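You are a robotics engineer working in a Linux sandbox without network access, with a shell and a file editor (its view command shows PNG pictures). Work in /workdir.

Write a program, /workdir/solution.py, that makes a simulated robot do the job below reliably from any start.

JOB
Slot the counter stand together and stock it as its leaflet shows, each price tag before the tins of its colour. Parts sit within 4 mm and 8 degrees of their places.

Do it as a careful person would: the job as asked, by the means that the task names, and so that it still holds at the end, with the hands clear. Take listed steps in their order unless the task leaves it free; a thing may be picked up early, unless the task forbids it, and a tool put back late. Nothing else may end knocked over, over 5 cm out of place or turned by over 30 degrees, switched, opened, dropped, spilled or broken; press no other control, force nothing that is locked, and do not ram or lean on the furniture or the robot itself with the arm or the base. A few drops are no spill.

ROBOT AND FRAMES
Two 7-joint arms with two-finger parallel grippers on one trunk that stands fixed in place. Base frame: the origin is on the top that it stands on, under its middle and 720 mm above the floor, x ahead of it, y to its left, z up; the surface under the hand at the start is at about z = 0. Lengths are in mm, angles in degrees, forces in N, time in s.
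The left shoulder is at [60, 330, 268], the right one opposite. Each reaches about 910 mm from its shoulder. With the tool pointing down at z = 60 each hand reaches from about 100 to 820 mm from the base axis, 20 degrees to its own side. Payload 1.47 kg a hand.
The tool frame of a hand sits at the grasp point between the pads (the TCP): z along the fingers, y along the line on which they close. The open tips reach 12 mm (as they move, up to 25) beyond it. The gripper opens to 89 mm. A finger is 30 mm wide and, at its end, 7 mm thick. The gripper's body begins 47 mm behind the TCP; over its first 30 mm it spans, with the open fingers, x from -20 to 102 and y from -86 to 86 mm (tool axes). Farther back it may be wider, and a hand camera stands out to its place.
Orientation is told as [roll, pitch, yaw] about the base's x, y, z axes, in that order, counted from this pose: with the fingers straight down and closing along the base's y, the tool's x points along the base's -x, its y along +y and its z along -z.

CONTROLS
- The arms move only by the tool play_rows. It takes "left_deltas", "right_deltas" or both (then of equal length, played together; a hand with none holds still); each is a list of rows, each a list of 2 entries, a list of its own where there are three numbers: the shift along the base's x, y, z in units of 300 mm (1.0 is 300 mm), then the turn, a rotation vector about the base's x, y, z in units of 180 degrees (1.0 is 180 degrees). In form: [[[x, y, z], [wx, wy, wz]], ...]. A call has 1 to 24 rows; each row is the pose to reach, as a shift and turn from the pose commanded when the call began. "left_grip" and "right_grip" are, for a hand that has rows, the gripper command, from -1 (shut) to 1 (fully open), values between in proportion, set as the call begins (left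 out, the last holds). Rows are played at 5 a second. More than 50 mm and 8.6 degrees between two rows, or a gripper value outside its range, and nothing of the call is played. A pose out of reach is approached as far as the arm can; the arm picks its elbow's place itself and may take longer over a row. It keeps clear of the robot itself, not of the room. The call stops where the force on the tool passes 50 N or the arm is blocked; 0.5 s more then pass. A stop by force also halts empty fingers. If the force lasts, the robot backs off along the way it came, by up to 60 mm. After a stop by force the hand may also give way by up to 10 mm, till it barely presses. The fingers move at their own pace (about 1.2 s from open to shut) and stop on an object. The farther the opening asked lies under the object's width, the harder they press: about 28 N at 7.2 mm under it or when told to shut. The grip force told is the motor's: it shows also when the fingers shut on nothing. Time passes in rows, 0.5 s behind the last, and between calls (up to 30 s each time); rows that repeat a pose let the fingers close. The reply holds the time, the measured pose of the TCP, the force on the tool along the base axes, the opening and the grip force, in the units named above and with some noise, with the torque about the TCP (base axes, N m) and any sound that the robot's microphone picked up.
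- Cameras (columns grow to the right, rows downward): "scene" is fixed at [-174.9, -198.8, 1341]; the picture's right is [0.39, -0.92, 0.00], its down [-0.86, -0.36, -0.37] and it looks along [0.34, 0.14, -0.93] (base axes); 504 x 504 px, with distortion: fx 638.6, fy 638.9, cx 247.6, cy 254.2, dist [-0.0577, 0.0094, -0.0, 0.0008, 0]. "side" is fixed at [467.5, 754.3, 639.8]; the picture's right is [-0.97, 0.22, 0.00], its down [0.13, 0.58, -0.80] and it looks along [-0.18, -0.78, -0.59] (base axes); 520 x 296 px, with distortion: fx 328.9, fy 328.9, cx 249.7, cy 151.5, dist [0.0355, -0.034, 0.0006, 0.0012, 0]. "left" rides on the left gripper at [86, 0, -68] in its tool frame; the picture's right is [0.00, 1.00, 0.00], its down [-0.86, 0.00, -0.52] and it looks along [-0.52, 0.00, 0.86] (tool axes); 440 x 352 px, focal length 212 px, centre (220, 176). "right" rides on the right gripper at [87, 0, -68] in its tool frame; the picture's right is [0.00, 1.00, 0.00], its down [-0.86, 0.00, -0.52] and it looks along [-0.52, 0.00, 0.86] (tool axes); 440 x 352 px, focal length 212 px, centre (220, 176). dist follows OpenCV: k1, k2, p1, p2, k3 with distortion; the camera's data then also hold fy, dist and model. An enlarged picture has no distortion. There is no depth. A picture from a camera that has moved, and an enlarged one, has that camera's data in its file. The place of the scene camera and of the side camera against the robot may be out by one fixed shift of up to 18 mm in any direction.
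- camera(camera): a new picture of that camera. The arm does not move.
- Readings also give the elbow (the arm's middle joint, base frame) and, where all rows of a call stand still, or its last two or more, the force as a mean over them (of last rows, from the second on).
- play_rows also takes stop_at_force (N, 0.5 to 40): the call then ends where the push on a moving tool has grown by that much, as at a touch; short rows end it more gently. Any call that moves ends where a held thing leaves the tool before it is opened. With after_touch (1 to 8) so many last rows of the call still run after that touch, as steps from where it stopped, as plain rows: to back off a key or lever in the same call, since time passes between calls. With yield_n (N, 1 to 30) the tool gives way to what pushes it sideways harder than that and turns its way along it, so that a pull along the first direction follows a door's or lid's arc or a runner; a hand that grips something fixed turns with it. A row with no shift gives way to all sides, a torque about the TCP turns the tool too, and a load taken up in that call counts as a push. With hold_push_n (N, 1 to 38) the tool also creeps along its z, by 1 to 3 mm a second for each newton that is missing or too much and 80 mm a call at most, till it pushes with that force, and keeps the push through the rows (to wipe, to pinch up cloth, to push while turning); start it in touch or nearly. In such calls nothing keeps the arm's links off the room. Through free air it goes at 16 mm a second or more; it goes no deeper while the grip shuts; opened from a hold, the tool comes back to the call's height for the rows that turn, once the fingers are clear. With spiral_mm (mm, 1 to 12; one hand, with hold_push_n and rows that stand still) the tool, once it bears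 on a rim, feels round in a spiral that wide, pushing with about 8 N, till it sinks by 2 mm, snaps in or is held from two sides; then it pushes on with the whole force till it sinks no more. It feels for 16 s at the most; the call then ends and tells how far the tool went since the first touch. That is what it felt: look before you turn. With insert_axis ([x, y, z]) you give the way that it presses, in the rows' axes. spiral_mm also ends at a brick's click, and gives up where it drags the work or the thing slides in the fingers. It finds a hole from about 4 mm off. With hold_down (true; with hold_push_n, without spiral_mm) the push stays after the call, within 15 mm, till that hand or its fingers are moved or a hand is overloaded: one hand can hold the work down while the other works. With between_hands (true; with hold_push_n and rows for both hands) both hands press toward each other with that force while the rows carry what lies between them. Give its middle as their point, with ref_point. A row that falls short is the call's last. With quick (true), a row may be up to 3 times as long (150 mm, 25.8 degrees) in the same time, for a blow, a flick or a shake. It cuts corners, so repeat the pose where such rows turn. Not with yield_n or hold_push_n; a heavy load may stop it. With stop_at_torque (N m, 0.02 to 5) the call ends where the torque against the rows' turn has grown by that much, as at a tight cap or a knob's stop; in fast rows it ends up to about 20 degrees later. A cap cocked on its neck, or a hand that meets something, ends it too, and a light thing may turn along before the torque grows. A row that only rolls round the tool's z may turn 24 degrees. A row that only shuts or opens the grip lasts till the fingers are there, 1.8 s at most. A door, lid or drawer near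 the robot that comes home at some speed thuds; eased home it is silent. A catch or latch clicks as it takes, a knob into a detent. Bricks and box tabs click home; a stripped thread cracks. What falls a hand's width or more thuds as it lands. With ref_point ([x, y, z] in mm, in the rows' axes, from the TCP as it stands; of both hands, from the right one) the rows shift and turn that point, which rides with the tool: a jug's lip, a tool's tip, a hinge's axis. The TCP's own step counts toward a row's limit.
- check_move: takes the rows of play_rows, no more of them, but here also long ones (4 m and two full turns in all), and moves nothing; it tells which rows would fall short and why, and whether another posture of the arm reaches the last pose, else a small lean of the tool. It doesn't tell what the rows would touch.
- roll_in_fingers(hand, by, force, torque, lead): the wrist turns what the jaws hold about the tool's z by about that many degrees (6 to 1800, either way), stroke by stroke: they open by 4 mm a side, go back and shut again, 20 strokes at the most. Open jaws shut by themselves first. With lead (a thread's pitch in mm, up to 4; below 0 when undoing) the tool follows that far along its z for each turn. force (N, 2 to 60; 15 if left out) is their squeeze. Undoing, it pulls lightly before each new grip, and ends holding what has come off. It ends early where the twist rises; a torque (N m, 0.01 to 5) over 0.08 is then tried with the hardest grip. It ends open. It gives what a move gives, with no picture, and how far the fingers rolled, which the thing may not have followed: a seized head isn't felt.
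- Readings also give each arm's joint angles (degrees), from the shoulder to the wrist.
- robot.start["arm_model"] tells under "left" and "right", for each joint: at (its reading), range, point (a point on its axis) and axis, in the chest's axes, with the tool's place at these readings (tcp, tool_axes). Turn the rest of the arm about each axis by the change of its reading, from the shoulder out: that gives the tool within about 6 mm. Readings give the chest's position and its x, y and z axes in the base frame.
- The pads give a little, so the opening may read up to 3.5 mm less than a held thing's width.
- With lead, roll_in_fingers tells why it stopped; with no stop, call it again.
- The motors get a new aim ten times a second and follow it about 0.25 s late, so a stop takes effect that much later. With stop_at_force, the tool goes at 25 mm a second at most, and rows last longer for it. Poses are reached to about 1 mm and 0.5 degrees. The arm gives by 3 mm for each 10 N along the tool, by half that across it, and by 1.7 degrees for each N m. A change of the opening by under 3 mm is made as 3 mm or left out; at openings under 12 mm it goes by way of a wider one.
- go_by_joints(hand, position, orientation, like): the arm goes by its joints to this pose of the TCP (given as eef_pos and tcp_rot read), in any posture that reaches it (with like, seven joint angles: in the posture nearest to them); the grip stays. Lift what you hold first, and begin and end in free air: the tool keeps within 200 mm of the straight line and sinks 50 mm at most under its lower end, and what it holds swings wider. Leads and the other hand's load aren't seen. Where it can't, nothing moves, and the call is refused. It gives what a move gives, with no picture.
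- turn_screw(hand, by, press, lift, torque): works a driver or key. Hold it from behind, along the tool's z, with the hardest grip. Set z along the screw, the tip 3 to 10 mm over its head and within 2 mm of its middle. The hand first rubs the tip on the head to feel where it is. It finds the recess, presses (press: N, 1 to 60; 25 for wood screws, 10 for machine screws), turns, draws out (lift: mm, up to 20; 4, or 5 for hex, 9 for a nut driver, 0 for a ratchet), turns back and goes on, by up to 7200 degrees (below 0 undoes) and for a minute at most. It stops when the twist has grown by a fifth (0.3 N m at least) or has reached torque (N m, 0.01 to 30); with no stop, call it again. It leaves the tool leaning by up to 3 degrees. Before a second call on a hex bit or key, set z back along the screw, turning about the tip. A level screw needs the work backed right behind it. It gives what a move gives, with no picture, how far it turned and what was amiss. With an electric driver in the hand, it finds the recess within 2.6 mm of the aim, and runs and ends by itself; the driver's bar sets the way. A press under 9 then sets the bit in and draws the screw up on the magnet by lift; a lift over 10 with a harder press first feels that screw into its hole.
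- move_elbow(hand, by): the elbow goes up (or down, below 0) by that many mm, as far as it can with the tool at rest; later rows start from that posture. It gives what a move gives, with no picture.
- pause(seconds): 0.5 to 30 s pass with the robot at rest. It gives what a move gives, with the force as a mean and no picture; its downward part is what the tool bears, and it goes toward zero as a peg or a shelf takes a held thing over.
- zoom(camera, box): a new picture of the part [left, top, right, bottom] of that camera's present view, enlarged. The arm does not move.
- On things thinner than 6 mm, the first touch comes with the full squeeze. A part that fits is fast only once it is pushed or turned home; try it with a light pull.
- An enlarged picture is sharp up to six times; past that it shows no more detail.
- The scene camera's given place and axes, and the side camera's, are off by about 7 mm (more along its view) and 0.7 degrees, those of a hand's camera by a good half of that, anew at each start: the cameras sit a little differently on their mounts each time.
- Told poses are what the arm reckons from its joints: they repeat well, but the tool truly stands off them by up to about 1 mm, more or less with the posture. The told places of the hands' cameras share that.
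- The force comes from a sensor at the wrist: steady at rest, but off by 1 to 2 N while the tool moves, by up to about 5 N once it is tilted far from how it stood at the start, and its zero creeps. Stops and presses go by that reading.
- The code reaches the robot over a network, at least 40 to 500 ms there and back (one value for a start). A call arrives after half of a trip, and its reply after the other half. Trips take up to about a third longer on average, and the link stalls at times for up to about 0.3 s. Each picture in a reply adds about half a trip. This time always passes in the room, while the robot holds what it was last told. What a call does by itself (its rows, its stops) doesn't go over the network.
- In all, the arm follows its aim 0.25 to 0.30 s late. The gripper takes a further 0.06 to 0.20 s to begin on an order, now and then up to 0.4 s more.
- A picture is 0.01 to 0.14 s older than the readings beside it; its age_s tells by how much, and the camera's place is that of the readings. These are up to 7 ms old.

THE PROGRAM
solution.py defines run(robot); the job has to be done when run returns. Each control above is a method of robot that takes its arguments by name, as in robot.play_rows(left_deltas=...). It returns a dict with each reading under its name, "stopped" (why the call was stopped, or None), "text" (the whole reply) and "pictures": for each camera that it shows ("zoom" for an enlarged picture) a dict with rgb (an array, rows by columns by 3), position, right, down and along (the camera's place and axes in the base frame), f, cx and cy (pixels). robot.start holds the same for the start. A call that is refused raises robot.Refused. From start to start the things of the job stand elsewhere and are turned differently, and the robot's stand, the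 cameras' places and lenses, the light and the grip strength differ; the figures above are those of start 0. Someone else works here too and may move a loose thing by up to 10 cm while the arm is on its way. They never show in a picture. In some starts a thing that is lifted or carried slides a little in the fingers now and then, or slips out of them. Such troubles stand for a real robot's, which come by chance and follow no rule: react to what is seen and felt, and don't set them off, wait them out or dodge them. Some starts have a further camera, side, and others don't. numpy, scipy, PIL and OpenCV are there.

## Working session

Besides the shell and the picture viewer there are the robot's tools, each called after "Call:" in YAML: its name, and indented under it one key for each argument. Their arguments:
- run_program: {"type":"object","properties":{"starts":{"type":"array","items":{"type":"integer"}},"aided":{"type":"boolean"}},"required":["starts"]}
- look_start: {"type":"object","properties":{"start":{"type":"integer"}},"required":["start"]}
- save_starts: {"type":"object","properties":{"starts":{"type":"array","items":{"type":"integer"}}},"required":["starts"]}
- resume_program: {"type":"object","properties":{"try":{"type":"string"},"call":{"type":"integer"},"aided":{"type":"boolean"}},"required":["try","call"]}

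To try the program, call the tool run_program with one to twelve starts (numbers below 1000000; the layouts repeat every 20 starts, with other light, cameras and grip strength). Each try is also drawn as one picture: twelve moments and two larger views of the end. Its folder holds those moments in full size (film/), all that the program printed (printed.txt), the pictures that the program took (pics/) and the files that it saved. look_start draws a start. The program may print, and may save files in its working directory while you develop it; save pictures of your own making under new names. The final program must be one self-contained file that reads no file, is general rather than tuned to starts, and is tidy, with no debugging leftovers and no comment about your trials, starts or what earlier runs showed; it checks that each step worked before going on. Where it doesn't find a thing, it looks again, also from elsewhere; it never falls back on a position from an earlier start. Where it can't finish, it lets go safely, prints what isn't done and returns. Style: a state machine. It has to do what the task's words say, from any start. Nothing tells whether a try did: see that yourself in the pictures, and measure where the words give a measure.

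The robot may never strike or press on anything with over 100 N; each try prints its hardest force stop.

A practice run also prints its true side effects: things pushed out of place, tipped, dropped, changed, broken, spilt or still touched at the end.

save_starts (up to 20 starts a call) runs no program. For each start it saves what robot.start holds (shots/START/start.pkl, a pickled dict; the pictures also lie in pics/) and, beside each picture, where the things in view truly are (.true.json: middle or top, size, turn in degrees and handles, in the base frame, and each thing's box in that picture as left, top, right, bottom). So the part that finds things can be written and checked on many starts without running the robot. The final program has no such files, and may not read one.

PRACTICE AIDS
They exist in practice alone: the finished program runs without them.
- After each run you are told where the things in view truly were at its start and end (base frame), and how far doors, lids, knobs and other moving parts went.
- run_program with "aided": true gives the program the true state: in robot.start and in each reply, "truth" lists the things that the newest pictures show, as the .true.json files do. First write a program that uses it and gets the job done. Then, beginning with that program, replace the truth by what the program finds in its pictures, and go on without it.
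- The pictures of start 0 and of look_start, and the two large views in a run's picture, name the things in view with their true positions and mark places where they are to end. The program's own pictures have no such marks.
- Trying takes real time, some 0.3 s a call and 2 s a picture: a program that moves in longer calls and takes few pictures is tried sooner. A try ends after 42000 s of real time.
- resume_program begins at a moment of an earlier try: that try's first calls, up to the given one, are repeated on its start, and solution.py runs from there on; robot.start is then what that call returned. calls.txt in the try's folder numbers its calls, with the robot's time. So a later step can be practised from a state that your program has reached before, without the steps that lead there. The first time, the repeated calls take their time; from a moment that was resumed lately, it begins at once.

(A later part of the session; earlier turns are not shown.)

```bash
cd /workdir && cat src/50_arm.py
```

```text
# -------------------------------------------------------------------- arms

class Setback(Exception):
    """A step did not work; the state machine looks again and tries anew."""


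class Unseen(Setback):
    """Something could not be brought into view."""


def ball_gaps(middles, radii, others, other_radii):
    """Least gap, for each set of balls in middles (n, k, 3), to the other balls."""
    squares = ((middles**2).sum(-1)[..., None] + (others**2).sum(-1)[..., None, :]
               - 2 * middles @ np.swapaxes(others, -1, -2))
    return (np.sqrt(np.maximum(squares, 0)) - radii[:, None] - other_radii).min((-1, -2))


def room_for(middles, radii, bodies, within=40):
    """Least gap, up to `within`, from each set of balls (n, k, 3) to the bodies."""
    room = np.full(len(middles), float(within))
    reach = within + np.max(radii)
    low, high = middles.min(1) - reach, middles.max(1) + reach
    for body in bodies:
        corners = body.corners
        near = ((low < corners.max(0)) & (high > corners.min(0))).all(-1) & (room > -5)
        if near.any():
            room[near] = np.minimum(room[near], (body.distance(middles[near], reach) - radii).min(-1))
    return room


def hand_room(tools, gap, bodies, within=40):
    """Least gap from the gripper, at each tool pose, to the bodies and the table."""
    middles, radii = gripper_balls(round(gap))
    middles = apply(tools, middles)
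    return np.minimum(room_for(middles, radii, bodies, within), (middles[..., 2] - radii).min(-1))


def hand_balls(tools, gap):
    """A few large balls round the gripper."""
    balls = np.array([(0, 14, 0, 26), (0, -14, 0, 26), (0, 36, -48, 28), (0, -36, -48, 28),
                      (0, 0, -105, 54), (88, 0, -80, 24)], float)
    balls[:, 1] += np.sign(balls[:, 1]) * max(gap - 50, 0) * 0.6
    return apply(tools, balls[:, :3]), balls[:, 3]


def cheapest_way(costs, free, most_trials=150):
    """The stops from 0 to 1 on the cheapest way whose legs are all free, or None."""
    free = lru_cache(maxsize=None)(free)
    for _ in range(most_trials):
        before, way = dijkstra(costs, indices=0, return_predecessors=True)[1], [1]
        while way[0] > 0:
            way.insert(0, before[way[0]])
        if way[0] < 0:
            break
        legs = list(zip(way[:-1], way[1:]))
        blocked = next((leg for leg in legs[-1:] + legs if not free(*leg)), None)
        if blocked is None:
            return way
        costs[blocked] = np.inf
    return None


class Balls:
    """An arm's links as they stand in a camera's way."""

    def __init__(self, middles, radii):
        self.middles, self.radii = middles, radii

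    def hides(self, eye, points, grown):
        rays, middles = unit(points - eye), self.middles - eye
        nearest = np.clip(rays @ middles.T, 0, norm(points - eye)[:, None])[..., None] * rays[:, None]
        return (norm(nearest - middles) < self.radii + grown).any(-1)


class Arm:
    """One arm: its readings, its clearance in the model, and its moves."""

    TRAVEL_ROOM, LEAST_ROOM = 25, 12
    CARRIAGES = ((-45, 105, 120), (-38, 120, 98), (-12, 92, 100))  # lean, bend and nod to swing round with
    RESTS = ([(swing, -45, 0, 105, 0, 120) for swing in (-35, 0)]
             + [(swing, -15, 0, 70, 0, 125) for swing in (-10, -35, -65, -95, -125)])

    def __init__(self, cell, hand):
        self.cell, self.hand = cell, hand
        self.load, self.hold = None, None  # the part in the fingers and its pose in the tool frame
        self.sore_spots = []  # tool poses at which something went wrong
        self.target = self.tool  # the pose last commanded, from which rows count
        self.trail = []  # the postures by which the arm last came

    def reading(self, name):
        return np.array(self.cell.readings[f"{self.hand}_{name}"], float)

    @property
    def other(self):
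        return next(arm for arm in self.cell.arms.values() if arm is not self)

    @property
    def tool(self):
        turn = Rotation.from_euler("xyz", self.reading("tcp_rot"), degrees=True)
        return pose_of(self.reading("eef_pos"), turn.as_rotvec(degrees=True)) @ DOWN

    @property
    def joints(self):
        return self.reading("joint angles")

    @property
    def gap(self):
        return float(np.clip(self.reading("finger_gap"), 0, FULL_GAP))

    @property
    def force(self):
        return self.reading("ft_force")

    def screens(self, camera):
        """The parts of this arm that may hide something from that camera."""
        shapes = [fingers(round(self.gap)), HOUSING] + [CAMERA_CASE] * (camera != self.hand)
        return [Balls(*arm_balls(self.hand, self.joints))] + [Body("gripper", shape, pose=self.tool) for shape in shapes]

    # clearance

    def balls(self, joints):
        """Balls round the whole arm, from its column to its load."""
        tools = link_poses(self.hand, joints)[-1]
        sets = [arm_balls(self.hand, joints), hand_balls(tools, self.gap)]
        if self.load is not None:
            spots = grid(*(span(half - 14, 30) if half > 25 else [0] for half in self.load.shape.high))
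            sets.append((apply(tools @ self.hold, spots), np.full(len(spots), 22)))
        middles, radii = zip(*sets)
        return np.concatenate(middles, -2), np.concatenate(radii)

    def elbow_room(self, joints, other_joints, count=None):
        """Least gap, in each posture, to the other arm in the given one, or to so many of its first balls."""
        middles, radii = self.other.balls(other_joints)
        return ball_gaps(*self.balls(joints), middles[:count], radii[:count]) - SELF_MARGIN

    def link_room(self, joints, bodies):
        """Least gap, in each posture, from the links to the bodies and the table, and from the hand to its column."""
        middles, radii = self.balls(joints)
        column, links = len(LINK_BALLS[0] + LINK_BALLS[1]), sum(map(len, LINK_BALLS.values()))
        return np.min([room_for(middles[:, column:links], radii[column:links], bodies),
                       (middles[:, column:links, 2] - radii[column:links]).min(-1),
                       ball_gaps(middles[:, links:], radii[links:], middles[:, :column], radii[:column])], 0)

    def rooms(self, joints, alone=False):
        """Least gaps, in each posture: to the other arm, which gives way if `alone`, and to things and zones."""
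        tools = link_poses(self.hand, joints)[-1]
        rooms = [self.elbow_room(joints, self.other.joints, len(LINK_BALLS[0]) if alone else None)]
        for bodies in (self.cell.standing(), self.cell.zones()):
            rooms += [self.link_room(joints, bodies), hand_room(tools, self.gap, bodies)]
            if self.load is not None:
                points = apply(tools @ self.hold, self.load.shape.feelers[::2])
                rooms[-1] = np.min([rooms[-1], room_for(points, 0, bodies), points[..., 2].min(-1)], 0)
        return np.array(rooms)

    # routes

    def stretch(self, start, end):
        """Postures, some 20 mm or 4 degrees of the tool apart, on the straight way in joint space."""
        tools = link_poses(self.hand, np.linspace(start, end, 11))[-1]
        shift, turn = apart(tools[:-1], tools[1:])
        return np.linspace(start, end, int(np.maximum(shift / 20, turn / 4).sum()) + 3)

    def stops_between(self, ends, scattered):
        """The two end postures, then others through which a way between them may lead."""
        stops = [*ends, *self.trail]
        for joints in ends:
            raised = posture(self.hand, moved(link_poses(self.hand, joints)[-1], np.outer((50, 110, 180, 260), Z)))
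            stops += [stop for stop in raised if np.abs(stop - joints).max() < 70]
        for swing, roll in (*ends[:, ::6], *grid([42], np.linspace(*ends[:, 6], 3))):
            stops += [(swing, lean, 0, bend, 0, nod, roll) for lean, bend, nod in self.CARRIAGES]
        more = CHANCE.choice(stops, scattered) + CHANCE.normal(0, (18, 12, 0, 14, 20, 20, 35), (scattered, 7))
        return np.vstack([stops, more[in_range(more)]])

    def route(self, goal, alone=False):
        """Postures that lead from here to the goal posture with room all round, or None."""
        ends = np.array([self.joints, goal])
        end_tools, end_rooms = link_poses(self.hand, ends)[-1], self.rooms(ends, alone)[..., None]

        def roomy(joints, wanted):
            """Whether each posture has the wanted room, or near an end about as much as there is."""
            shift, turn = (values.reshape(2, -1) for values in apart(
                np.repeat(end_tools, len(joints), 0), np.tile(link_poses(self.hand, joints)[-1], (2, 1, 1))))
            need = np.minimum(0.7 * end_rooms, end_rooms - 2)
            need = need + 0.003 * (wanted - np.minimum(need, 0)) * (shift + 2 * turn)
            return (self.rooms(joints, alone) >= np.minimum(need.min(1), wanted)).all(0)

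        def free(start, end, wanted):
            joints = self.stretch(start, end)
            return all(roomy(joints[first::3], wanted).all() for first in (1, 2, 0))

        for wanted, scattered in ((self.TRAVEL_ROOM, 0), (self.TRAVEL_ROOM, 60), (self.LEAST_ROOM, 90)):
            stops = self.stops_between(ends, scattered)
            stops = np.vstack([ends, stops[2:][roomy(stops[2:], wanted)]])
            costs = np.abs((stops[:, None] - stops) * [1.6, 1.4, 1, 1.4, 1, 1, 1])
            costs = costs.max(-1) + 0.2 * costs.sum(-1) + 15 + 0.004 * bool(scattered) * costs.max(-1) ** 2
            if self.load is not None:
                costs += 0.3 * link_poses(self.hand, stops)[-1][:, 2, 3]
            way = cheapest_way(costs, lambda first, second: free(stops[first], stops[second], wanted))
            if way:
                return stops[way]
        return None

    # moves by the joints

    def arrived(self, tool, reply, slack=8):
        there = not reply["stopped"] and apart(self.tool, tool)[0] < slack
        self.target = tool if there else self.tool
        return there

    def follow(self, way):
        if way is None:
            raise Setback(f"the {self.hand} arm has no free way")
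        self.trail = way
        for start, end in zip(way[:-1], way[1:]):
            for joints in strides(start, end, careful=self.cell.whim > 0):
                tool = link_poses(self.hand, joints)[-1]
                turn = Rotation.from_matrix((tool @ DOWN)[:3, :3]).as_euler("xyz", degrees=True)
                reply = self.cell.call("go_by_joints", hand=self.hand, position=tool[:3, 3].tolist(),
                                       orientation=turn.tolist(), like=joints.tolist())
                if not self.arrived(tool, reply) or np.abs(self.joints - joints).max() > 40:
                    raise Setback(f"the {self.hand} arm did not keep to its way")

    def travel(self, goal, *later):
        """Go through free air to a posture; the other arm makes way, also for the later ones."""
        needed = np.array([goal, *later])
        if np.isnan(needed).any():
            raise Setback(f"a pose is out of the {self.hand} arm's reach")
        way = self.route(goal) if self.elbow_room(needed, self.other.joints).min() > self.TRAVEL_ROOM else None
        if way is None:
            way = self.route(goal, alone=True)
            if way is not None:
                self.other.make_way(np.vstack([needed, *map(self.stretch, way[:-1], way[1:])]))
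                way = self.route(goal)
        self.follow(way)

    def rests(self):
        """Drawn-in postures beside the work, with the wrist's roll as it is."""
        return np.array([(*rest, np.clip(self.joints[6], -140, 140)) for rest in self.RESTS])

    def make_way(self, postures):
        """Go to a rest that leaves room for these postures of the other arm."""
        rests = sorted(self.rests(), key=lambda rest: -min(self.other.elbow_room(postures, rest).min(), 60))
        if np.abs(rests[0] - self.joints).max() > 5:
            self.follow(next((way for way in map(self.route, rests) if way is not None), None))

    def park(self):
        self.make_way(self.other.joints[None])

    def draw_in(self):
        """Bring the hand up and back to its own column, through the space that the arm fills."""
        out = self.tool[:3, 3] - shoulder(self.hand)
        swing = SENSE[self.hand] * np.degrees(np.arctan2(out[1], out[0]))
        self.follow(np.array([self.joints, [swing, *self.rests()[0, 1:]]]))

    # moves of the tool

    def play(self, tools, gap=None, **options):
        """Go through the tool poses, a row each; True if the move was stopped."""
        if gap is not None:
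            options[f"{self.hand}_grip"] = float(np.clip(2 * gap / FULL_GAP - 1, -1, 1))
        for first in range(0, len(tools), 22):
            some, here = tools[first:first + 22], self.target
            rows = np.stack([(some - here)[:, :3, 3] / 300, turn_of(some @ inv(here)) / 180], 1)
            reply = self.cell.call("play_rows", **{f"{self.hand}_deltas": rows.tolist()}, **options)
            if not self.arrived(some[-1], reply, 8 + 0.5 * options.get("stop_at_force", 0)):
                return True
        return False

    def glide(self, tool, step=30, **options):
        """Go straight to the tool pose, `step` mm a row; True if the move was stopped."""
        here = self.target
        shift, turn = tool[:3, 3] - here[:3, 3], turn_of(inv(here) @ tool)
        count = int(max(norm(shift) / step, norm(turn) / min(7.5, step))) + 1
        parts = np.arange(1, count + 1)[:, None] / count
        return self.play(moved(here @ pose_of(turn=parts * turn), parts * shift), **options)

    def feel_to(self, tool, step=5, force=6):
        """Go straight to the tool pose, slowly; something in the way is a setback."""
        if self.glide(tool, step, stop_at_force=force):
            raise Setback(f"the {self.hand} hand met something")

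    def set_gap(self, gap):
        if abs(gap - self.gap) > 1:
            self.play(self.target[None], gap)

    def rise(self):
        """Lift the hand straight out of any tight place."""
        tools = moved(self.tool, np.outer(np.arange(0, 260, 20), way_up(self.tool)))
        joints = posture(self.hand, tools)
        joints[0] = self.joints
        tools, joints = tools[~np.isnan(joints[:, 0])], joints[~np.isnan(joints[:, 0])]
        free = np.minimum(self.rooms(joints, alone=True).min(0), self.TRAVEL_ROOM).argmax()
        if free:
            with suppress(Setback):
                self.glide(tools[free], 10)
```

```bash
cd /workdir && cat src/20_models.py src/60_cell.py src/65_seats.py
```

```text
# --------------------------------------------------------- shapes of things
# Loose parts have their origin in their middle, the other things under it.
# x runs along a thing, y from its front to its back, z upward.

FLAVOURS = ("strawberry", "pandan", "vanilla")
PLATE_TOP, STEP_TOP, GROOVE_TOP, RING_HEIGHT = 12.0, 45.0, 26.0, 8.0
GROOVE_X, RING_X, RING_Y = 105.0, 62.0, 33.0
TIN_RADIUS, TIN_HEIGHT, TIN_BAND = 22.5, 95.0, 3.9  # its bottom and a band round that are bare metal
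TAG_HALF, TAG_BRIDGE = np.array([22.0, 5.0, 13.5]), 5.0
RACK_TOP, RIB_TOP, RACK_PITCH = 8.0, 26.0, 44.0
TRAY_TOP, RAIL_TOP, RAIL_Y = 4.0, 34.0, -75.0
SLOT_HALF, MOUTH_HALF, MOUTH_DEPTH = 2.9, 4.9, 3.5
SIDE_SLOTS = {"front": (-66, -23.5), "middle": (0, 3.5), "header": (66, 29)}  # x, z of the floor
SHEET = pose_of(2 * Z, 60 * X)
PLAN_VIEW, PLAN_SCALE = SHEET @ pose_of((100, 47, 0)), 0.392  # the leaflet's picture "from above"
CROSS_BOARDS = {"front": (40, 18), "middle": (47, 22), "header": (155, 38)}  # height, slot depth


def drawn_out(outline, half):
    """The edges of an outline in x and z that is drawn out along y."""
    closed = outline + outline[:1]
    return ([[(x, y, z) for x, z in closed] for y in (-half, half)]
            + [[(x, -half, z), (x, half, z)] for x, z in outline])


def slot(x, floor, rim):
    """The outline of a slot with a chamfered mouth; rim(x) is the board's edge."""
    inward = MOUTH_DEPTH * np.sign(floor - rim(x))
    left, right = ([(x + side * MOUTH_HALF, rim(x + side * MOUTH_HALF)),
                    (x + side * SLOT_HALF, rim(x + side * SLOT_HALF) + inward),
                    (x + side * SLOT_HALF, floor)] for side in (-1, 1))
    return left + right[::-1]


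def side_rim(x):
    return 23 + 0.425 * x


def side_board():
    outline = [(80, side_rim(80)), (80, -57), (-80, -57), (-80, side_rim(-80))]
    slots = [point for x, floor in SIDE_SLOTS.values() for point in slot(x, floor, side_rim)]
    return Shape([slab(outline, (-2.5, 2.5))], drawn_out(outline + slots, 2.5), step=3)


def cross_board(height, depth):
    half = height / 2
    outline = [(125, -half), (125, half), (-125, half), (-125, -half)]
    slots = [point for x in (-GROOVE_X, GROOVE_X) for point in slot(x, depth - half, lambda _: -half)]
    return Shape([slab(outline, (-2.5, 2.5))], drawn_out(outline + slots, 2.5), step=3)


def tag_shape():
    length, width, height = TAG_HALF
    outline = [(width, height), (-width, height)] + slot(0, height - TAG_BRIDGE, lambda _: -height)
    lines = [np.array(line)[:, [1, 0, 2]] for line in drawn_out(outline, length)]
    solids = [box((-length, length), (-width, width), (height - TAG_BRIDGE, height))]
    solids += [box((-length, length), (side * SLOT_HALF, side * width), (-height, height))
               for side in (-1, 1)]
    return Shape(solids, lines, step=1.6)


class TinShape(Shape):
    def __init__(self):
        half = TIN_HEIGHT / 2
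        super().__init__([Drum(TIN_RADIUS, -half, half)],
                         [circle(0, 0, z, TIN_RADIUS, 48) for z in (-half, TIN_BAND - half, half)], step=3)
        self.skin = self.skin[self.skin[:, 2] > TIN_BAND - half]

    def edges(self, eye):
        """Its rims, and the two lines where its wall turns away from the eye."""
        spread = np.arccos(min(TIN_RADIUS / max(norm(eye[:2]), 1e-6), 1))
        turns = np.arctan2(eye[1], eye[0]) + np.array([-spread, spread] if spread > 0.3 else [])
        dots, ways = dotted([[(TIN_RADIUS * np.cos(turn), TIN_RADIUS * np.sin(turn), z)
                              for z in (self.low[2], self.high[2])] for turn in turns], 4)
        return np.vstack([self.dots, dots]), np.vstack([self.ways, ways])


def foot_shape():
    blocks = [box((-124.8, 124.8), (-87.8, 87.8), (0.7, PLATE_TOP - 0.7)),
              box((-91.8, 91.8), (6.7, 60.6), (PLATE_TOP, STEP_TOP))]
    for x in (-GROOVE_X, GROOVE_X):
        for side in (-1, 1):
            blocks += [box((x + side * 4.9, x + side * 6.9), (-80.8, 80.8), (PLATE_TOP, GROOVE_TOP)),
                       box((x - 6.9, x + 6.9), (side * 82.8, side * 85.8), (PLATE_TOP, GROOVE_TOP))]
    lines = [line for block in blocks for line in block.lines()]
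    rings = []
    for x in (-RING_X, 0, RING_X):
        for y, floor in ((-RING_Y, PLATE_TOP), (RING_Y, STEP_TOP)):
            rings.append(Drum(26.7, floor, floor + RING_HEIGHT, x, y))
            lines += [circle(x, y, floor + RING_HEIGHT, 26.7), circle(x, y, floor + RING_HEIGHT, 25.3),
                      circle(x, y, floor, 26.7)]
    return Shape(blocks + rings, lines)


def rack_shape():
    plate = box((-128, 128), (-105, 105), (0, RACK_TOP))
    holders = [box((-60, 60), (row * RACK_PITCH - 7, row * RACK_PITCH + 7), (RACK_TOP, RIB_TOP))
               for row in range(-2, 3)]
    return Shape([plate] + holders, plate.lines(), step=5)


def tray_shape():
    rail = box((-114, 114), (RAIL_Y - 2.5, RAIL_Y + 2.5), (TRAY_TOP, RAIL_TOP))
    solids, lines = [box((-119, 119), (-99, 99), (0, TRAY_TOP)), rail], rail.lines()
    for side in (-1, 1):
        solids += [box((side * 115, side * 120), (-100, 100), (2, 10)),
                   box((-120, 120), (side * 95, side * 100), (2, 10))]
        for z in (2, 9):
            lines += [[(side * 120, -85, z), (side * 120, 85, z)],
                      [(-105, side * 100, z), (105, side * 100, z)]]
    return Shape(solids, lines, step=5)


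def leaflet_shape():
    """A sloping sheet with ruled panels, from the middle of its lower edge."""
    lines = [apply(SHEET, [(-210, y, 0), (210, y, 0)]) for y in (94, 182, 270, 304)]
    lines += [apply(SHEET, [(x, 94, 0), (x, 270, 0)]) for x in (-200, -100, 0, 100, 200)]
    lines += [apply(PLAN_VIEW, PLAN_SCALE * grid((-125, 125), (-88, 88), [0])[[0, 1, 3, 2, 0]])]
    corners = np.vstack([apply(SHEET, grid((-210, 210), (0, 304), [0])), grid((-210, 210), [193], [0])])
    return Shape([Solid(corners)], lines, step=6)


FOOT, RACK, TRAY = foot_shape(), rack_shape(), tray_shape()
SIDE, TAG, TIN = side_board(), tag_shape(), TinShape()
CROSS = {name: cross_board(*size) for name, size in CROSS_BOARDS.items()}
LEAFLET, FOOT_BOX = leaflet_shape(), grid(*zip(FOOT.low, FOOT.high))
# Two stacked crates, from under their corner that is nearest to the stand, with the lower one's edges.
CRATES = Shape([Solid([(x, y, z) for x, front in ((-8, -10), (600, -45)) for y in (front, 400) for z in (0, 500)])],
               [[(80, 42, 0), (330, 42, 0)], [(52, 70, 0), (52, 300, 0)],
                [(30, 0, 236), (300, 0, 236)], [(0, 30, 236), (0, 300, 236)]], step=20)
CARTON = Shape([box((425, 800), (-380, 0), (0, 460))])  # it stands beside the crates, in their frame
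POLE = Shape([box((-95, 72), (-26, 26), (0, 145)), Drum(48, 0, 60),
              slab([(-65, 145), (-5, 145), (-115, 700), (-175, 700)], (-22, 22))])
HEAD = Shape([box((-200, 90), (-90, 90), (700, 1000))])
# Where low things and tall things may stand, as long as they haven't been seen.
LOW_ZONE = Shape([box((90, 900), (-900, 900), (0, 170))])
TALL_ZONE = Shape([box((390, 900), (-900, 900), (0, 280)), box((380, 900), (-900, -120), (0, 490)),
                   box((40, 900), (-900, -600), (0, 450))])


class Body:
    """A thing in the model; once built into the stand, it goes with its `base`, the foot."""

    def __init__(self, name, shape, colour=None, pose=None):
        self.name, self.shape, self.colour = name, shape, colour
        self.base, self.own_pose = None, pose

    @property
    def pose(self):
        return self.own_pose if self.base is None else self.base.pose @ self.own_pose

    @pose.setter
    def pose(self, pose):
        self.own_pose = pose if self.base is None else inv(self.base.pose) @ pose

    def rest_on(self, base):
        pose, self.base = self.pose, base
        self.pose = pose

    @property
    def place(self):
        return self.pose[:3, 3]

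    @property
    def corners(self):
        return apply(self.pose, self.shape.corners)

    def distance(self, points, within=60):
        return self.shape.distance(apply(inv(self.pose), points), within)

    def hides(self, eye, points, grown):
        back = inv(self.pose)
        return self.shape.hides(apply(back, eye), apply(back, points), grown)


# -------------------------------------------------------------------- cell

class Cell:
    """The robot, its cameras, and the model of what stands round it."""

    def __init__(self, robot):
        self.robot, self.readings = robot, dict(robot.start)
        self.arms = {hand: Arm(self, hand) for hand in HANDS}
        self.whim = 0  # how much chance has a say in where to look from
        self.margin = 1  # the least room for the fingers in a planned grip
        self.forget()
        self.mounts = {hand: inv(arm.tool) @ self.cameras[hand].whole.eye for hand, arm in self.arms.items()}

    def forget(self):
        """Know nothing but the robot, and its cameras as they are told."""
        self.cameras = {name: Camera(name, picture) for name, picture in self.robot.start["pictures"].items()}
        self.bodies = [Body("pole", POLE, pose=np.eye(4))]
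        self.keep_out = [HEAD, LOW_ZONE, TALL_ZONE]

    def call(self, control, **arguments):
        try:
            reply = getattr(self.robot, control)(**arguments)
        except self.robot.Refused as refusal:
            raise Setback(f"{control} was refused: {refusal}") from refusal
        self.readings.update(reply)
        for arm in self.arms.values():
            if arm.load is not None:
                arm.load.pose = arm.tool @ arm.hold
        return reply

    def known(self):
        return [body for body in self.bodies if body.own_pose is not None]

    def standing(self):
        loads = [arm.load for arm in self.arms.values()]
        return [body for body in self.known() if body not in loads]

    def zones(self):
        return [Body("zone", shape, pose=np.eye(4)) for shape in self.keep_out]

    def obstacles(self):
        return self.standing() + self.zones()

    def station(self, name):
        """Where the camera stands, once the arms have come to rest."""
        camera = self.cameras[name]
        self.call("pause", seconds=1.3)
        if name in HANDS:
            camera.whole.station.pose = self.arms[name].tool @ self.mounts[name]
        return Station(camera, camera.whole.station.pose,
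                       [screen for arm in self.arms.values() for screen in arm.screens(name)])

    def shoot(self, station, points=None, grain=0.5):
        """Up to four enlarged views that cover the points, at about `grain` mm a pixel or finer."""
        whole = station.camera.whole
        boxes = [np.r_[0, 0, whole.size]]
        if points is not None:
            pixels, margin = whole.pixels(points), 2 + 8 / whole.pixel_size(points.mean(0))
            low = np.clip(pixels.min(0) - margin, 0, whole.size)
            size = np.clip(pixels.max(0) + margin, 0, whole.size) - low
            zoom = np.clip(whole.pixel_size(points.mean(0)) / grain, 1, 6)
            counts = np.clip(np.ceil(size * zoom / whole.size - 0.2), 1, 2)
            half = whole.size * np.clip((size / counts / whole.size).max(), 1 / 6, 1) / 2
            middles = np.clip(low + (grid(*map(np.arange, counts)) + 0.5) * size / counts, half, whole.size - half)
            boxes = np.hstack([middles - half, middles + half])
        return [View(station, self.call("zoom", camera=station.camera.name, box=box.tolist())["pictures"]["zoom"])
                for box in boxes]

    def viewpoints(self, arm, points, towards):
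        """Postures from which the arm's camera sees the points, each with a cost, the best first."""
        middle = (points.min(0) + points.max(0)) / 2
        nearest = max(1.7 * norm(points - middle).max(), 190)
        ways = grid(np.arange(0, 360, 20), (15, 30, 45, 60))
        ways = np.vstack([Rotation.from_euler("ZY", ways, degrees=True).apply(Z), unit(towards)])
        offsets = np.vstack([ways * (nearest + more) for more in (0, 70, 160, 270)])
        bodies = self.known() + arm.other.screens(arm.hand)
        here = arm.tool @ self.mounts[arm.hand]
        into_tool = inv(self.mounts[arm.hand] @ pose_of(turn=10 * X))
        rolls = pose_of(turn=np.outer(np.arange(0, 360, 20), Z))
        joints, costs = [], []
        for index, offset in enumerate([here[:3, 3] - middle, *offsets]):
            astray = angle(offset, np.array(towards)).min()
            if astray > 75:
                continue
            tools = frame(middle + offset, X, -offset) @ rolls @ into_tool if index else arm.tool[None]
            postures = posture(arm.hand, tools) if index else arm.joints[None]
            usable = ~np.isnan(postures[:, 0])
            if not usable.any():
                continue
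            hidden = np.any([body.hides(middle + offset, points, -0.3) for body in bodies], 0)
            local = apply(inv(tools[usable] @ self.mounts[arm.hand]), points)
            beside = (np.abs(local[..., :2] / np.maximum(local[..., 2:], 1) + (0, 0.2)) > (1, 0.62)).any(-1)
            joints.append(postures[usable])
            costs.append(astray + 90 * (hidden | beside).mean(-1) + 0.03 * norm(offset) + 10 * bool(index)
                         + self.whim * CHANCE.random()
                         + 0.05 * np.abs(postures[usable] - arm.joints).max(-1)
                         + 0.1 * angle(tools[usable, :3, 2], -Z)
                         + 0.08 * np.maximum(SENSE[arm.hand] * tools[usable, 1, 3], 0))
        if not costs:
            return []
        joints, costs = np.vstack(joints), np.concatenate(costs)
        return [(costs[index], arm, joints[index]) for index in np.argsort(costs)]

    def look(self, points, towards, arms=None, busy=None):
        """Bring a hand's camera to where it sees the points, from about one of the directions.

        With `busy`, the other arm stays where it is and keeps room for these postures.
        """
        choices = [choice for arm in arms or self.arms.values()
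                   for choice in self.viewpoints(arm, points[thinned(len(points), 60)], towards)]
        tries = 0
        for _, arm, joints in sorted(choices, key=lambda choice: choice[0]):
            if busy is not None and arm.other.elbow_room(busy, joints).min() < 35:
                continue
            if np.array_equal(joints, arm.joints):
                return self.station(arm.hand)
            if tries < 5 and arm.rooms(joints[None], busy is None).min() > 35:
                tries += 1
                if arm.route(joints, busy is None) is not None:
                    arm.travel(joints)
                    return self.station(arm.hand)
        raise Unseen("no place to look from")


# ------------------------------------------------------------------- seats

@dataclass
class Seat:
    """A part's place in the stand, in the foot's frame."""
    name: str
    pose: np.ndarray
    way_in: np.ndarray  # offsets from the place, from just clear of the seat to past all that may catch
    pushes: tuple = (15, 24)  # the forces to try in pressing the part home
    part: Body = None
    tries: int = 0

    @property
    def lead(self):
        return self.way_in[0, 2]

    def way_from(self, height):
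        """What is left of the way in, for a part at that height."""
        passed = max((self.way_in[:, 2] >= height).sum(), 1)
        return [np.minimum(self.way_in[passed - 1], (np.inf, np.inf, height)), *self.way_in[passed:]]

    def poses(self, shape):
        """The part's poses in this seat that look alike, each with a cost for facing another way."""
        turns = span(180, 18)[1:] if shape is TIN else np.array([0] if shape is SIDE else [0, 180])
        return [(self.pose @ pose_of(turn=turn * Z), 0.06 * abs(turn)) for turn in turns]

    def watched_from(self, foot):
        """Directions from which a part in this seat shows its face."""
        turns = (-35, 0, 35, 145, 180, 215) if "board" in self.name else (-50, -25, 0, 25, 50)
        return [(foot.pose @ self.pose @ pose_of(turn=turn * Z))[:3, :3] @ (0, -1, 0.9) for turn in turns]


def seats_for(flavours):
    """The seats in the order of the leaflet's steps, for the flavours from left to right."""
    def straight(first_mouth, last_mouth):
        return np.outer((first_mouth + 4, last_mouth - 6), Z)

    side_z, groove, clip = PLATE_TOP + SIDE.high[2], GROOVE_TOP - PLATE_TOP, 2 * TAG_HALF[2] - TAG_BRIDGE
    seats = [Seat("side board", pose_of((x, 0, side_z), 90 * Z), straight(groove, groove))
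             for x in (-GROOVE_X, GROOVE_X)]
    for name in ("header", "middle", "front"):
        (y, floor), (height, depth) = SIDE_SLOTS[name], CROSS_BOARDS[name]
        top = side_z + floor - depth + height
        way_in = straight(side_rim(y + MOUTH_HALF) - floor + depth, side_rim(y) - floor)
        if name == "header":  # the sides rock until it holds them, so it straddles them behind their slots first
            way_in = np.array([way_in[0] + 4 * Y, (0, 4, depth - 6), (0, 0.5, depth - 11), way_in[1]])
        seats.append(Seat(f"{name} board", pose_of((0, y, top - height / 2)), way_in))
    columns = list(zip(flavours, (-RING_X, 0, RING_X)))
    seats += [Seat(f"{flavour} tag", pose_of((x, y, top + TAG_BRIDGE - TAG_HALF[2])), straight(clip, clip))
              for flavour, x in columns]
    ring = straight(RING_HEIGHT, RING_HEIGHT + 2)
    return seats + [Seat(f"{flavour} tin", pose_of((x, row, floor + TIN_HEIGHT / 2)), ring, (8, 16))
                    for row, floor in ((RING_Y, STEP_TOP), (-RING_Y, PLATE_TOP)) for flavour, x in columns]
```

```bash
cd /workdir && cat src/70_grips.py src/85_planner.py
```

```text
# ------------------------------------------------------------------- grips

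MOST_LEAN = 66  # of the fingers, unless one is above the other
PASSING_WAY = 90  # from how far a hand comes straight up to a part that the other holds out


@dataclass
class Grips:
    """Ways to hold a shape: tool poses in its frame, its width between the pads, and costs."""
    poses: np.ndarray
    width: float
    play: float  # by how much the fingers stand wider before and after
    costs: np.ndarray


def grips_on(corners, frames, play, anchor, leans, offsets, depths, least_area):
    """Grips on a convex block, with the pads across the y axis of each of the frames."""
    corners = apply(inv(frames[0]), corners)
    width, outline = np.ptp(corners[:, 1]), ConvexHull(corners[:, ::2]).equations
    face = grid(*(np.arange(low + 0.5, high) for low, high in zip(corners.min(0)[::2], corners.max(0)[::2])))
    face = np.insert(face[(face @ outline[:, :2].T + outline[:, 2] < 0).all(-1)], 1, 0, axis=1)
    poses, costs = [], []
    for lean, offset in itertools.product(leans, offsets):
        tool = pose_of(anchor, lean * Y) @ pose_of(offset * X) @ DOWN
        local = apply(inv(tool), face)
        under_pad = np.abs(local[:, 0]) < 14
        for depth in depths if under_pad.any() else ():
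            tip = local[under_pad, 2].min() + depth
            touched = face[under_pad & (local[:, 2] < tip - 1)]
            if len(touched) >= least_area:
                lever = abs(touched[:, 0].mean() - face[:, 0].mean())
                poses.append(tool @ pose_of((tip - tip_reach(width)) * Z))
                costs.append(0.5 * lever + 0.25 * abs(lean) + 40 * least_area / len(touched))
    poses = frames[:, None, None] @ np.array(poses) @ yaws([0, 180])[:, None]
    return Grips(poses.reshape(-1, 4, 4), width, play, np.tile(costs, 2 * len(frames)))


def edge_grips(shape):
    """Sets of grips across the upper and lower edges of a board that lies flat; for a side, towards its low end."""
    blocks = [grid((x - 30, x), (-2.5, 2.5), (SIDE.low[2], side_rim(x))) for x in (-12, -31, -50)]
    return [grips_on(corners, pose_of(corners.mean(0), np.outer((90, -90), X)), 10, 0 * Z, [0],
                     [0] if shape is SIDE else span(80, 20), (3.3, 7, 12), 70)
            for corners in (blocks if shape is SIDE else [shape.corners])]


@lru_cache(maxsize=None)
def grips_for(shape):
    """The grips in which a part can be seated, then sets that serve only to pick it up, the better ones first."""
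    all_round = span(180, 15)[1:]
    if shape is TIN:
        across = yaws(np.arange(0, 180, 18))
        return [grips_on(TIN.corners, across, 4, 38 * Z, span(54, 9), [0], (18, 24, 30, 36), 450),
                grips_on(TIN.corners, across, 8, 0 * Z, all_round, span(24, 12), (30, 38), 330),
                grips_on(TIN.corners, across, 6, 0 * Z, all_round, (-48, -36, 36, 48), (28, 36), 250)]
    if shape is TAG:
        leans = np.r_[span(60, 7.5), 112.5 + span(37.5, 12.5), span(37.5, 12.5) - 112.5]
        return [grips_on(TAG.corners, yaws([0]), 6, 8 * Z, span(50, 10), span(30, 6), (8, 12, 16, 21, 27), 110),
                grips_on(TAG.corners, yaws([90]), 6, 0 * Z, leans, span(20, 4), np.arange(7, 23, 1.5), 45),
                *(grips_on(TAG.corners, pose_of(turn=[turn]), 6, 0 * Z, all_round, span(28, 7), (6, 9, 14), 40)
                  for turn in (90 * X, 0 * X, 90 * Z))]
    anchor = (11, 0, side_rim(11) - 10) if shape is SIDE else (shape.high[2] - 10) * Z
    grips = [grips_on(shape.corners, yaws([0]), 8, anchor, span(50, 10), span(60, 15), (16, 22, 30, 37), 380),
             grips_on(shape.corners, yaws([0]), 10, 0 * Z, all_round, span(120, 20), (18, 28), 300)]
    return grips if shape is CROSS["header"] else grips + edge_grips(shape)


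@lru_cache(maxsize=None)
def askew_grips():
    """Sets of grips on a tag with the fingers wider and a little out of true; the tag lines up as they shut."""
    turns = pose_of(turn=np.delete(grid(span(16, 16), [0], span(20, 20)), 4, axis=0))
    sets = []
    for grips in grips_for(TAG)[2:]:
        some = thinned(len(grips.costs), 700)
        poses = (grips.poses[some, None] @ pose_of(17 * Z) @ turns @ pose_of(-17 * Z) @ pose_of(3 * Z)).reshape(-1, 4, 4)
        points = apply(inv(poses), TAG.feelers)
        reached = (np.abs(points[..., 0]) < 13) & (points[..., 2] < tip_reach(grips.width) - 4)
        both = np.all([(reached & (side * points[..., 1] > 0.4 * grips.width)).any(-1) for side in (-1, 1)], 0)
        sets.append(Grips(poses[both], grips.width, grips.play + 12, np.repeat(grips.costs[some], len(turns))[both]))
    return sets


@dataclass
class Move:
    """How a part gets to a goal: by which arm and in which grip."""
    cost: float
    part: Body
    goal: np.ndarray
    arm: Arm
    grip: np.ndarray
    width: float
    play: float
    seat: Seat = None  # none where the part is only put aside
    shifts: bool = False  # whether it stays in its row of the rack
    drags: bool = False  # whether it is not gripped, but drawn along under the fingertips
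    then: object = None  # the other arm's Move, where the part is only held out to it


def way_up(tools):
    """The steepest direction along the pads; the more level these are, the more it leads back along the fingers."""
    across = tools[..., :3, 1]
    return unit(Z - across * across[..., 2:] - 0.4 * across[..., 2:] ** 8 * tools[..., :3, 2])


def clear_height(shape, pose, bodies):
    """How far the shape has to be lifted from the pose to have room all round."""
    heights = np.arange(55, 240, 15)
    rooms = room_for(apply(moved(pose, np.outer(heights, Z)), shape.feelers), 0, bodies)
    return heights[rooms < 20].max(initial=heights[0] - 15) + 15


def handicaps(arm, tools, gap, height, bodies):
    """What it costs to come down by `height` to each tool pose with that opening; inf if it can't be done."""
    _, firsts, repeats = np.unique(tools.reshape(-1, 16).round(1) + 0.0, axis=0,
                                   return_index=True, return_inverse=True)
    tools = tools[firsts]
    leans = angle(tools[:, :3, 2], -Z)
    lowest = apply(tools, fingers(round(gap)).corners)[..., 2].min(-1)
    costs = np.where((leans < MOST_LEAN + 35 * tools[:, 2, 1] ** 8) & (lowest > 1.5), 0.2 * leans, np.inf)
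    for spot in arm.sore_spots:
        costs += np.clip(60 - np.add(*apart(spot, tools)), 0, 45)
    tightness = np.zeros(len(tools))
    for lift in (0, height, height / 2):
        left = np.flatnonzero(costs < np.inf)
        if len(left):
            joints = posture(arm.hand, moved(tools[left], lift * way_up(tools[left])))
            costs[left[np.isnan(joints[:, 0])]] = np.inf
            left, joints = left[costs[left] < np.inf], joints[costs[left] < np.inf]
        for first in range(0, len(left), 200):
            some, postures = left[first:first + 200], joints[first:first + 200]
            others = np.max([arm.elbow_room(postures, rest) for rest in arm.other.rests()[2:]], 0)
            links = np.minimum(arm.link_room(postures, bodies), others) - 4
            hand = hand_room(link_poses(arm.hand, postures)[-1], gap, bodies, 8) - arm.cell.margin
            costs[some] += np.where((links > 0) & (hand > 0), 20 * np.clip(1 - links / 30, 0, 1) ** 2, np.inf)
            tightness[some] = np.clip(1 - hand / 5, tightness[some], 1)
    return (costs + 40 * tightness**2)[repeats.ravel()]


def best_move(arms, part, goals, bodies, sets):
    """The cheapest Move of the part to one of the goals (pose, cost) among the other bodies, or None."""
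    best = Move(np.inf, *[None] * 6)
    for (rank, grips), arm in itertools.product(enumerate(sets), arms if goals else ()):
        if rank > 1 and best.arm:
            break
        poses, extras = (np.array(column) for column in zip(*goals))
        gap, lifts = grips.width + grips.play, [clear_height(part.shape, pose, bodies) for pose in (part.pose, poses[0])]
        picks = np.full(len(grips.costs), np.inf)
        apt = np.flatnonzero(angle(poses[:, None, 2, :3], -grips.poses[:, :3, 2]).min(0) < MOST_LEAN)
        picks[apt] = grips.costs[apt] + handicaps(arm, part.pose @ grips.poses[apt], gap, lifts[0], [*bodies, part])
        apt = np.flatnonzero(picks < np.inf)
        for some in np.array_split(apt, len(apt) // 200 + 1) if grips.play > 10 else ():
            picks[some[hand_room(part.pose @ grips.poses[some], grips.width, bodies, 8) < 0.5]] = np.inf
        bounds = (extras[:, None] + picks).ravel()
        for pairs in np.array_split(np.argsort(bounds), len(bounds) // 400 + 1):
            pairs = pairs[bounds[pairs] < best.cost]
            if not len(pairs):
                break
            ends, holds = poses[pairs // len(picks)], grips.poses[pairs % len(picks)]
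            costs = bounds[pairs] + handicaps(arm, ends @ holds, gap, lifts[1], bodies)
            if costs.min() < best.cost:
                best = Move(costs.min(), part, ends[costs.argmin()], arm, holds[costs.argmin()], grips.width, grips.play)
    return best if best.arm else None


def meeting(give, bodies):
    """The best pose in the air for a part to pass from one hand to the other, or None."""
    take, turns = give.then, pose_of(turn=Rotation.random(2000, 0).as_rotvec(degrees=True))
    turns = turns[np.argsort(np.maximum((turns @ give.grip)[:, 2, 2], (turns @ take.grip)[:, 2, 2]))[:120]]
    poses = (pose_of(grid((250, 330), span(120, 120), (220, 320)))[:, None] @ turns).reshape(-1, 4, 4)
    costs = 0.05 * poses[:, 2, 3] + np.where(room_for(apply(poses, give.part.shape.feelers[::4]), 0, bodies) > 35, 0, np.inf)
    links = []
    for move, height in ((give, 45), (take, PASSING_WAY)):
        costs += handicaps(move.arm, poses @ move.grip, move.width + move.play, height, bodies)
        links += arm_balls(move.arm.hand, np.nan_to_num(posture(move.arm.hand, poses @ move.grip)))
    costs[ball_gaps(*links) < 50] = np.inf
    return poses[costs.argmin()] if costs.min() < np.inf else None


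def best_hand_over(arms, part, goals, bodies):
    """The cheapest Move by which one hand picks a board up and passes it to the other, or None."""
    faces, *others = grips_for(part.shape)
    lift, moves = clear_height(part.shape, part.pose, bodies), []
    for arm in arms:
        puts = np.array([cost + faces.costs + handicaps(arm.other, goal @ faces.poses, faces.width + faces.play,
                                                        clear_height(part.shape, goal, bodies), bodies)
                         for goal, cost in goals])
        for grips in others:
            picks = grips.costs + handicaps(arm, part.pose @ grips.poses, grips.width + grips.play, lift, [*bodies, part])
            for pick in np.argsort(picks)[:min(60, (picks < np.inf).sum())]:
                room = ball_gaps(*hand_balls(faces.poses, faces.width), *hand_balls(grips.poses[pick], grips.width))
                costs = picks[pick] + puts + np.where(room > 1.5 * SELF_MARGIN, np.maximum(40 - room, 0), np.inf)
                goal, put = np.unravel_index(costs.argmin(), costs.shape)
                take = Move(0, part, goals[goal][0], arm.other, faces.poses[put], faces.width, faces.play)
                moves.append(Move(costs.min(), part, None, arm, grips.poses[pick], grips.width, grips.play, then=take))
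    for move in sorted(moves, key=lambda move: move.cost)[:40:4]:
        move.goal = meeting(move, bodies) if move.cost < np.inf else None
        if move.goal is not None:
            return move
    return None


# ----------------------------------------------------------------- planner

class Planner:
    """Chooses the next move: a part into its seat, or else whatever makes that possible."""

    SHIFT = 108  # how far a board can be shifted along its row of the rack and still stand

    def __init__(self, cell, layout):
        self.cell, self.layout = cell, layout
        self.askew = False  # whether a tag may be gripped askew

    def others(self, part, without=()):
        return [body for body in self.cell.obstacles() if body is not part and body not in without]

    def move_to(self, part, goals, without=(), any_grip=False):
        sets = grips_for(part.shape) + (askew_grips() if self.askew and part.shape is TAG else [])
        return best_move(self.cell.arms.values(), part, goals, self.others(part, without), sets if any_grip else sets[:1])

    def free_rows(self, board):
        """Poses in the empty rows of the rack, each with a cost."""
        rows = pose_of(grid([0], span(2 * RACK_PITCH, RACK_PITCH), [RACK_TOP + board.shape.high[2]]))
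        poses = (self.layout.rack.pose @ rows[:, None] @ yaws([0, 180])).reshape(-1, 4, 4)
        rooms = room_for(apply(poses, board.shape.feelers), 0, self.others(board, [self.layout.rack]), 90)
        return [(pose, 0.3 * (90 - room)) for pose, room in zip(poses, rooms) if room > 20]

    def spare_goals(self, part, stances=yaws([0])):
        """Poses on the bare table with room all round, each with a cost; for a board, in the rack."""
        if part in self.layout.boards:
            return self.free_rows(part)
        places = grid(np.arange(130, 500, 15), np.arange(-540, 540, 15), [30])
        room = np.min([room_for(places[:, None] + np.outer((-25, 10, 60), Z), 0, self.others(part), 100)]
                      + [norm((places - shoulder(hand))[:, :2]) - 140 for hand in HANDS], 0)
        costs = np.where(room > 45, 0.05 * norm(places - part.place) + 0.5 * (100 - room)
                         + 0.3 * np.maximum(250 - norm(places - self.layout.foot.place), 0), np.inf)
        goals = []
        while len(goals) < 90 * len(stances) and costs.min() < np.inf:
            place = places[costs.argmin()]
            for stance, turn in itertools.product(stances, span(180, 18)[1:]):
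                pose = pose_of(place, (heading(part.pose) + turn) * Z) @ stance
                goals.append((moved(pose, -apply(pose, part.shape.corners)[:, 2].min() * Z),
                              costs.min() + 0.05 * abs(turn)))
            costs[norm(places - place) < 90] = np.inf
        return goals

    def lying_goals(self, part):
        """Spare poses on the table from which a leaning gripper can stand a tag or tin up; at a pinch, any."""
        stances = [*pose_of(turn=np.outer((90, -90), X)), moved(levelled(part.pose), -part.place)]
        goals = [goal for goal in self.spare_goals(part, stances) if sum(apart(goal[0], part.pose)) > 45]
        tools = np.reshape([frame(pose[:3, 3] + 8 * Z, end * pose[:3, 0], -Z - pose[:3, 1:3] @ (end, 1) * (1, 1, 0))
                            for end in (-1, 1) for pose, _ in goals], (-1, 4, 4)) @ pose_of(-28 * Z)
        later = [handicaps(arm, tools, 50, 55, self.others(part)) for arm in self.cell.arms.values()]
        return [(pose, cost + min(3 * more, 250) + 300 * (abs(pose[2, 1]) < 0.5))
                for (pose, cost), more in zip(goals, np.reshape(later, (4, -1)).min(0))]

    def pass_on(self, board, goals, seat, without):
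        """A move that passes a fallen board to the other hand, which seats it or else puts it in the rack."""
        for goals, seat in ((goals, seat), (self.free_rows(board), None)):
            move = goals and best_hand_over(self.cell.arms.values(), board, goals, self.others(board, without))
            if move:
                move.then.seat, move.cost = seat, move.cost + 200
                return move
        return None

    def advance(self, part, seat, without=()):
        """A move into the seat, or one that brings a part that lies about to where it can be taken better."""
        goals = [(self.layout.foot.pose @ pose, cost) for pose, cost in seat.poses(part.shape)]
        move = self.move_to(part, goals, without)
        if move:
            move.seat = seat
        elif not self.layout.stands_ready(part):
            move = self.move_to(part, self.spare_goals(part), without, any_grip=True) or (
                self.pass_on(part, goals, seat, without) if part in self.layout.boards
                else self.move_to(part, self.lying_goals(part), without, any_grip=True))
        return move

    def put_aside(self, move):
        """The move changed, so that it sets the part in hand down in a spare place."""
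        goals, grip, bodies = self.spare_goals(move.part), inv(move.arm.hold), self.others(move.part)
        costs = [cost + handicaps(move.arm, (goal @ grip)[None], move.width + move.play, 70, bodies)[0]
                 for goal, cost in goals]
        if min(costs, default=np.inf) == np.inf:
            return None
        return replace(move, goal=goals[np.argmin(costs)][0], grip=grip, seat=None, shifts=False, then=None)

    def clear_way(self, part, seat):
        """A move that takes away a neighbour which leaves the gripper no room at the part."""
        loose = [other for other in self.layout.parts
                 if other is not part and other.base is None and other.pose is not None]
        near = sorted((other.distance(part.corners, 90).min(), index) for index, other in enumerate(loose))
        blockers = [loose[index] for distance, index in near if distance < 90]
        if not self.advance(part, seat, blockers):
            return None
        for other in blockers[::-1]:
            fewer = [blocker for blocker in blockers if blocker is not other]
            if fewer and self.advance(part, seat, fewer):
                blockers = fewer
        moves = (self.shift(blocker, part, seat) if blocker in self.layout.boards and self.layout.stands_ready(blocker)
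                 else self.move_to(blocker, self.spare_goals(blocker), any_grip=True) for blocker in blockers)
        return next(filter(None, moves), None)

    def shift(self, board, part, seat):
        """The move along its row of the rack by which a board best makes room for a part."""
        start, rack, options = board.pose, self.layout.rack.pose, []
        for end in (-self.SHIFT, self.SHIFT):
            goal = moved(start, (end - apply(inv(rack), board.place)[0]) * rack[:3, 0])
            others = [body for body in self.cell.known() if body not in (board, self.layout.rack)]
            if room_for(apply(goal, board.shape.feelers)[None], 0, others)[0] > 20:
                move = self.move_to(board, [(goal, 0)])
                board.pose = goal
                after = self.advance(part, seat)
                board.pose = start
                if move and after:
                    move.cost, move.shifts = move.cost + after.cost, True
                    options.append(move)
        return min(options, key=lambda move: move.cost, default=None)

    def drag(self, board):
        """A move that draws a fallen board straight to where a hand has room to take it by its edges."""
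        bodies, arms, sets = self.others(board), self.cell.arms.values(), grips_for(board.shape)[2:]
        steps = apply(yaws(np.arange(0, 360, 15)), np.outer(np.arange(0, 200, 10), X)).reshape(-1, 3)
        rooms = room_for(apply(moved(board.pose, steps + 2 * Z), 0.88 * board.shape.feelers), 0, bodies).reshape(24, -1)
        free = np.minimum.accumulate(rooms > min(rooms[0, 0] - 1, 0), axis=1).ravel()
        steps = steps[free & (norm(steps) > 15) & (board.place[0] + steps[:, 0] > self.layout.AREA[0, 0])]
        if not sets or not len(steps) or abs(board.pose[2, 1]) < 0.75:
            return None
        ends = moved(levelled(board.pose), steps + (board.shape.high[1] - board.place[2]) * Z)
        later = 0.2 * norm(steps) + np.min([handicaps(arm, ends @ grip, grips.width + grips.play + 4, 70, bodies)
                                            for arm in arms for grips in sets for grip in grips.poses], 0)
        spots = apply(board.pose, np.outer(span(0.6, 0.2), board.shape.high * X) - 25 * Z * (board.shape is SIDE))
        tools = (pose_of(spots + (tip_reach(0) + 16) * Z)[:, None] @ yaws(np.arange(0, 360, 20)) @ DOWN).reshape(-1, 4, 4)
        for step, arm in itertools.product(steps[np.argsort(later)[:min((later < np.inf).sum(), 20)]], arms):
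            costs = norm(tools[:, :2, 3] - board.place[:2]) + sum(
                handicaps(arm, moved(tools, share * step), 0, 70, bodies) for share in (0, 0.5, 1))
            if costs.min() < np.inf:
                grip = inv(board.pose) @ tools[costs.argmin()]
                return Move(costs.min(), board, moved(board.pose, step), arm, grip, 0, 0, drags=True)
        return None

    def next_move(self, seat):
        """The best move towards filling the seat; at a pinch, the fingers may brush a neighbour or grip askew."""
        parts = self.layout.loose(seat.name)
        for self.cell.margin, self.askew in [(1, False), (-0.8, False)] + [(1, True)] * (parts[0].shape is TAG):
            moves = filter(None, (self.advance(part, seat) for part in parts))
            move = (min(moves, key=lambda move: move.cost, default=None)
                    or next(filter(None, (self.clear_way(part, seat) or self.drag(part) for part in parts)), None))
            if move:
                return move
        raise Setback(f"there is no way to take the {seat.name}")
```

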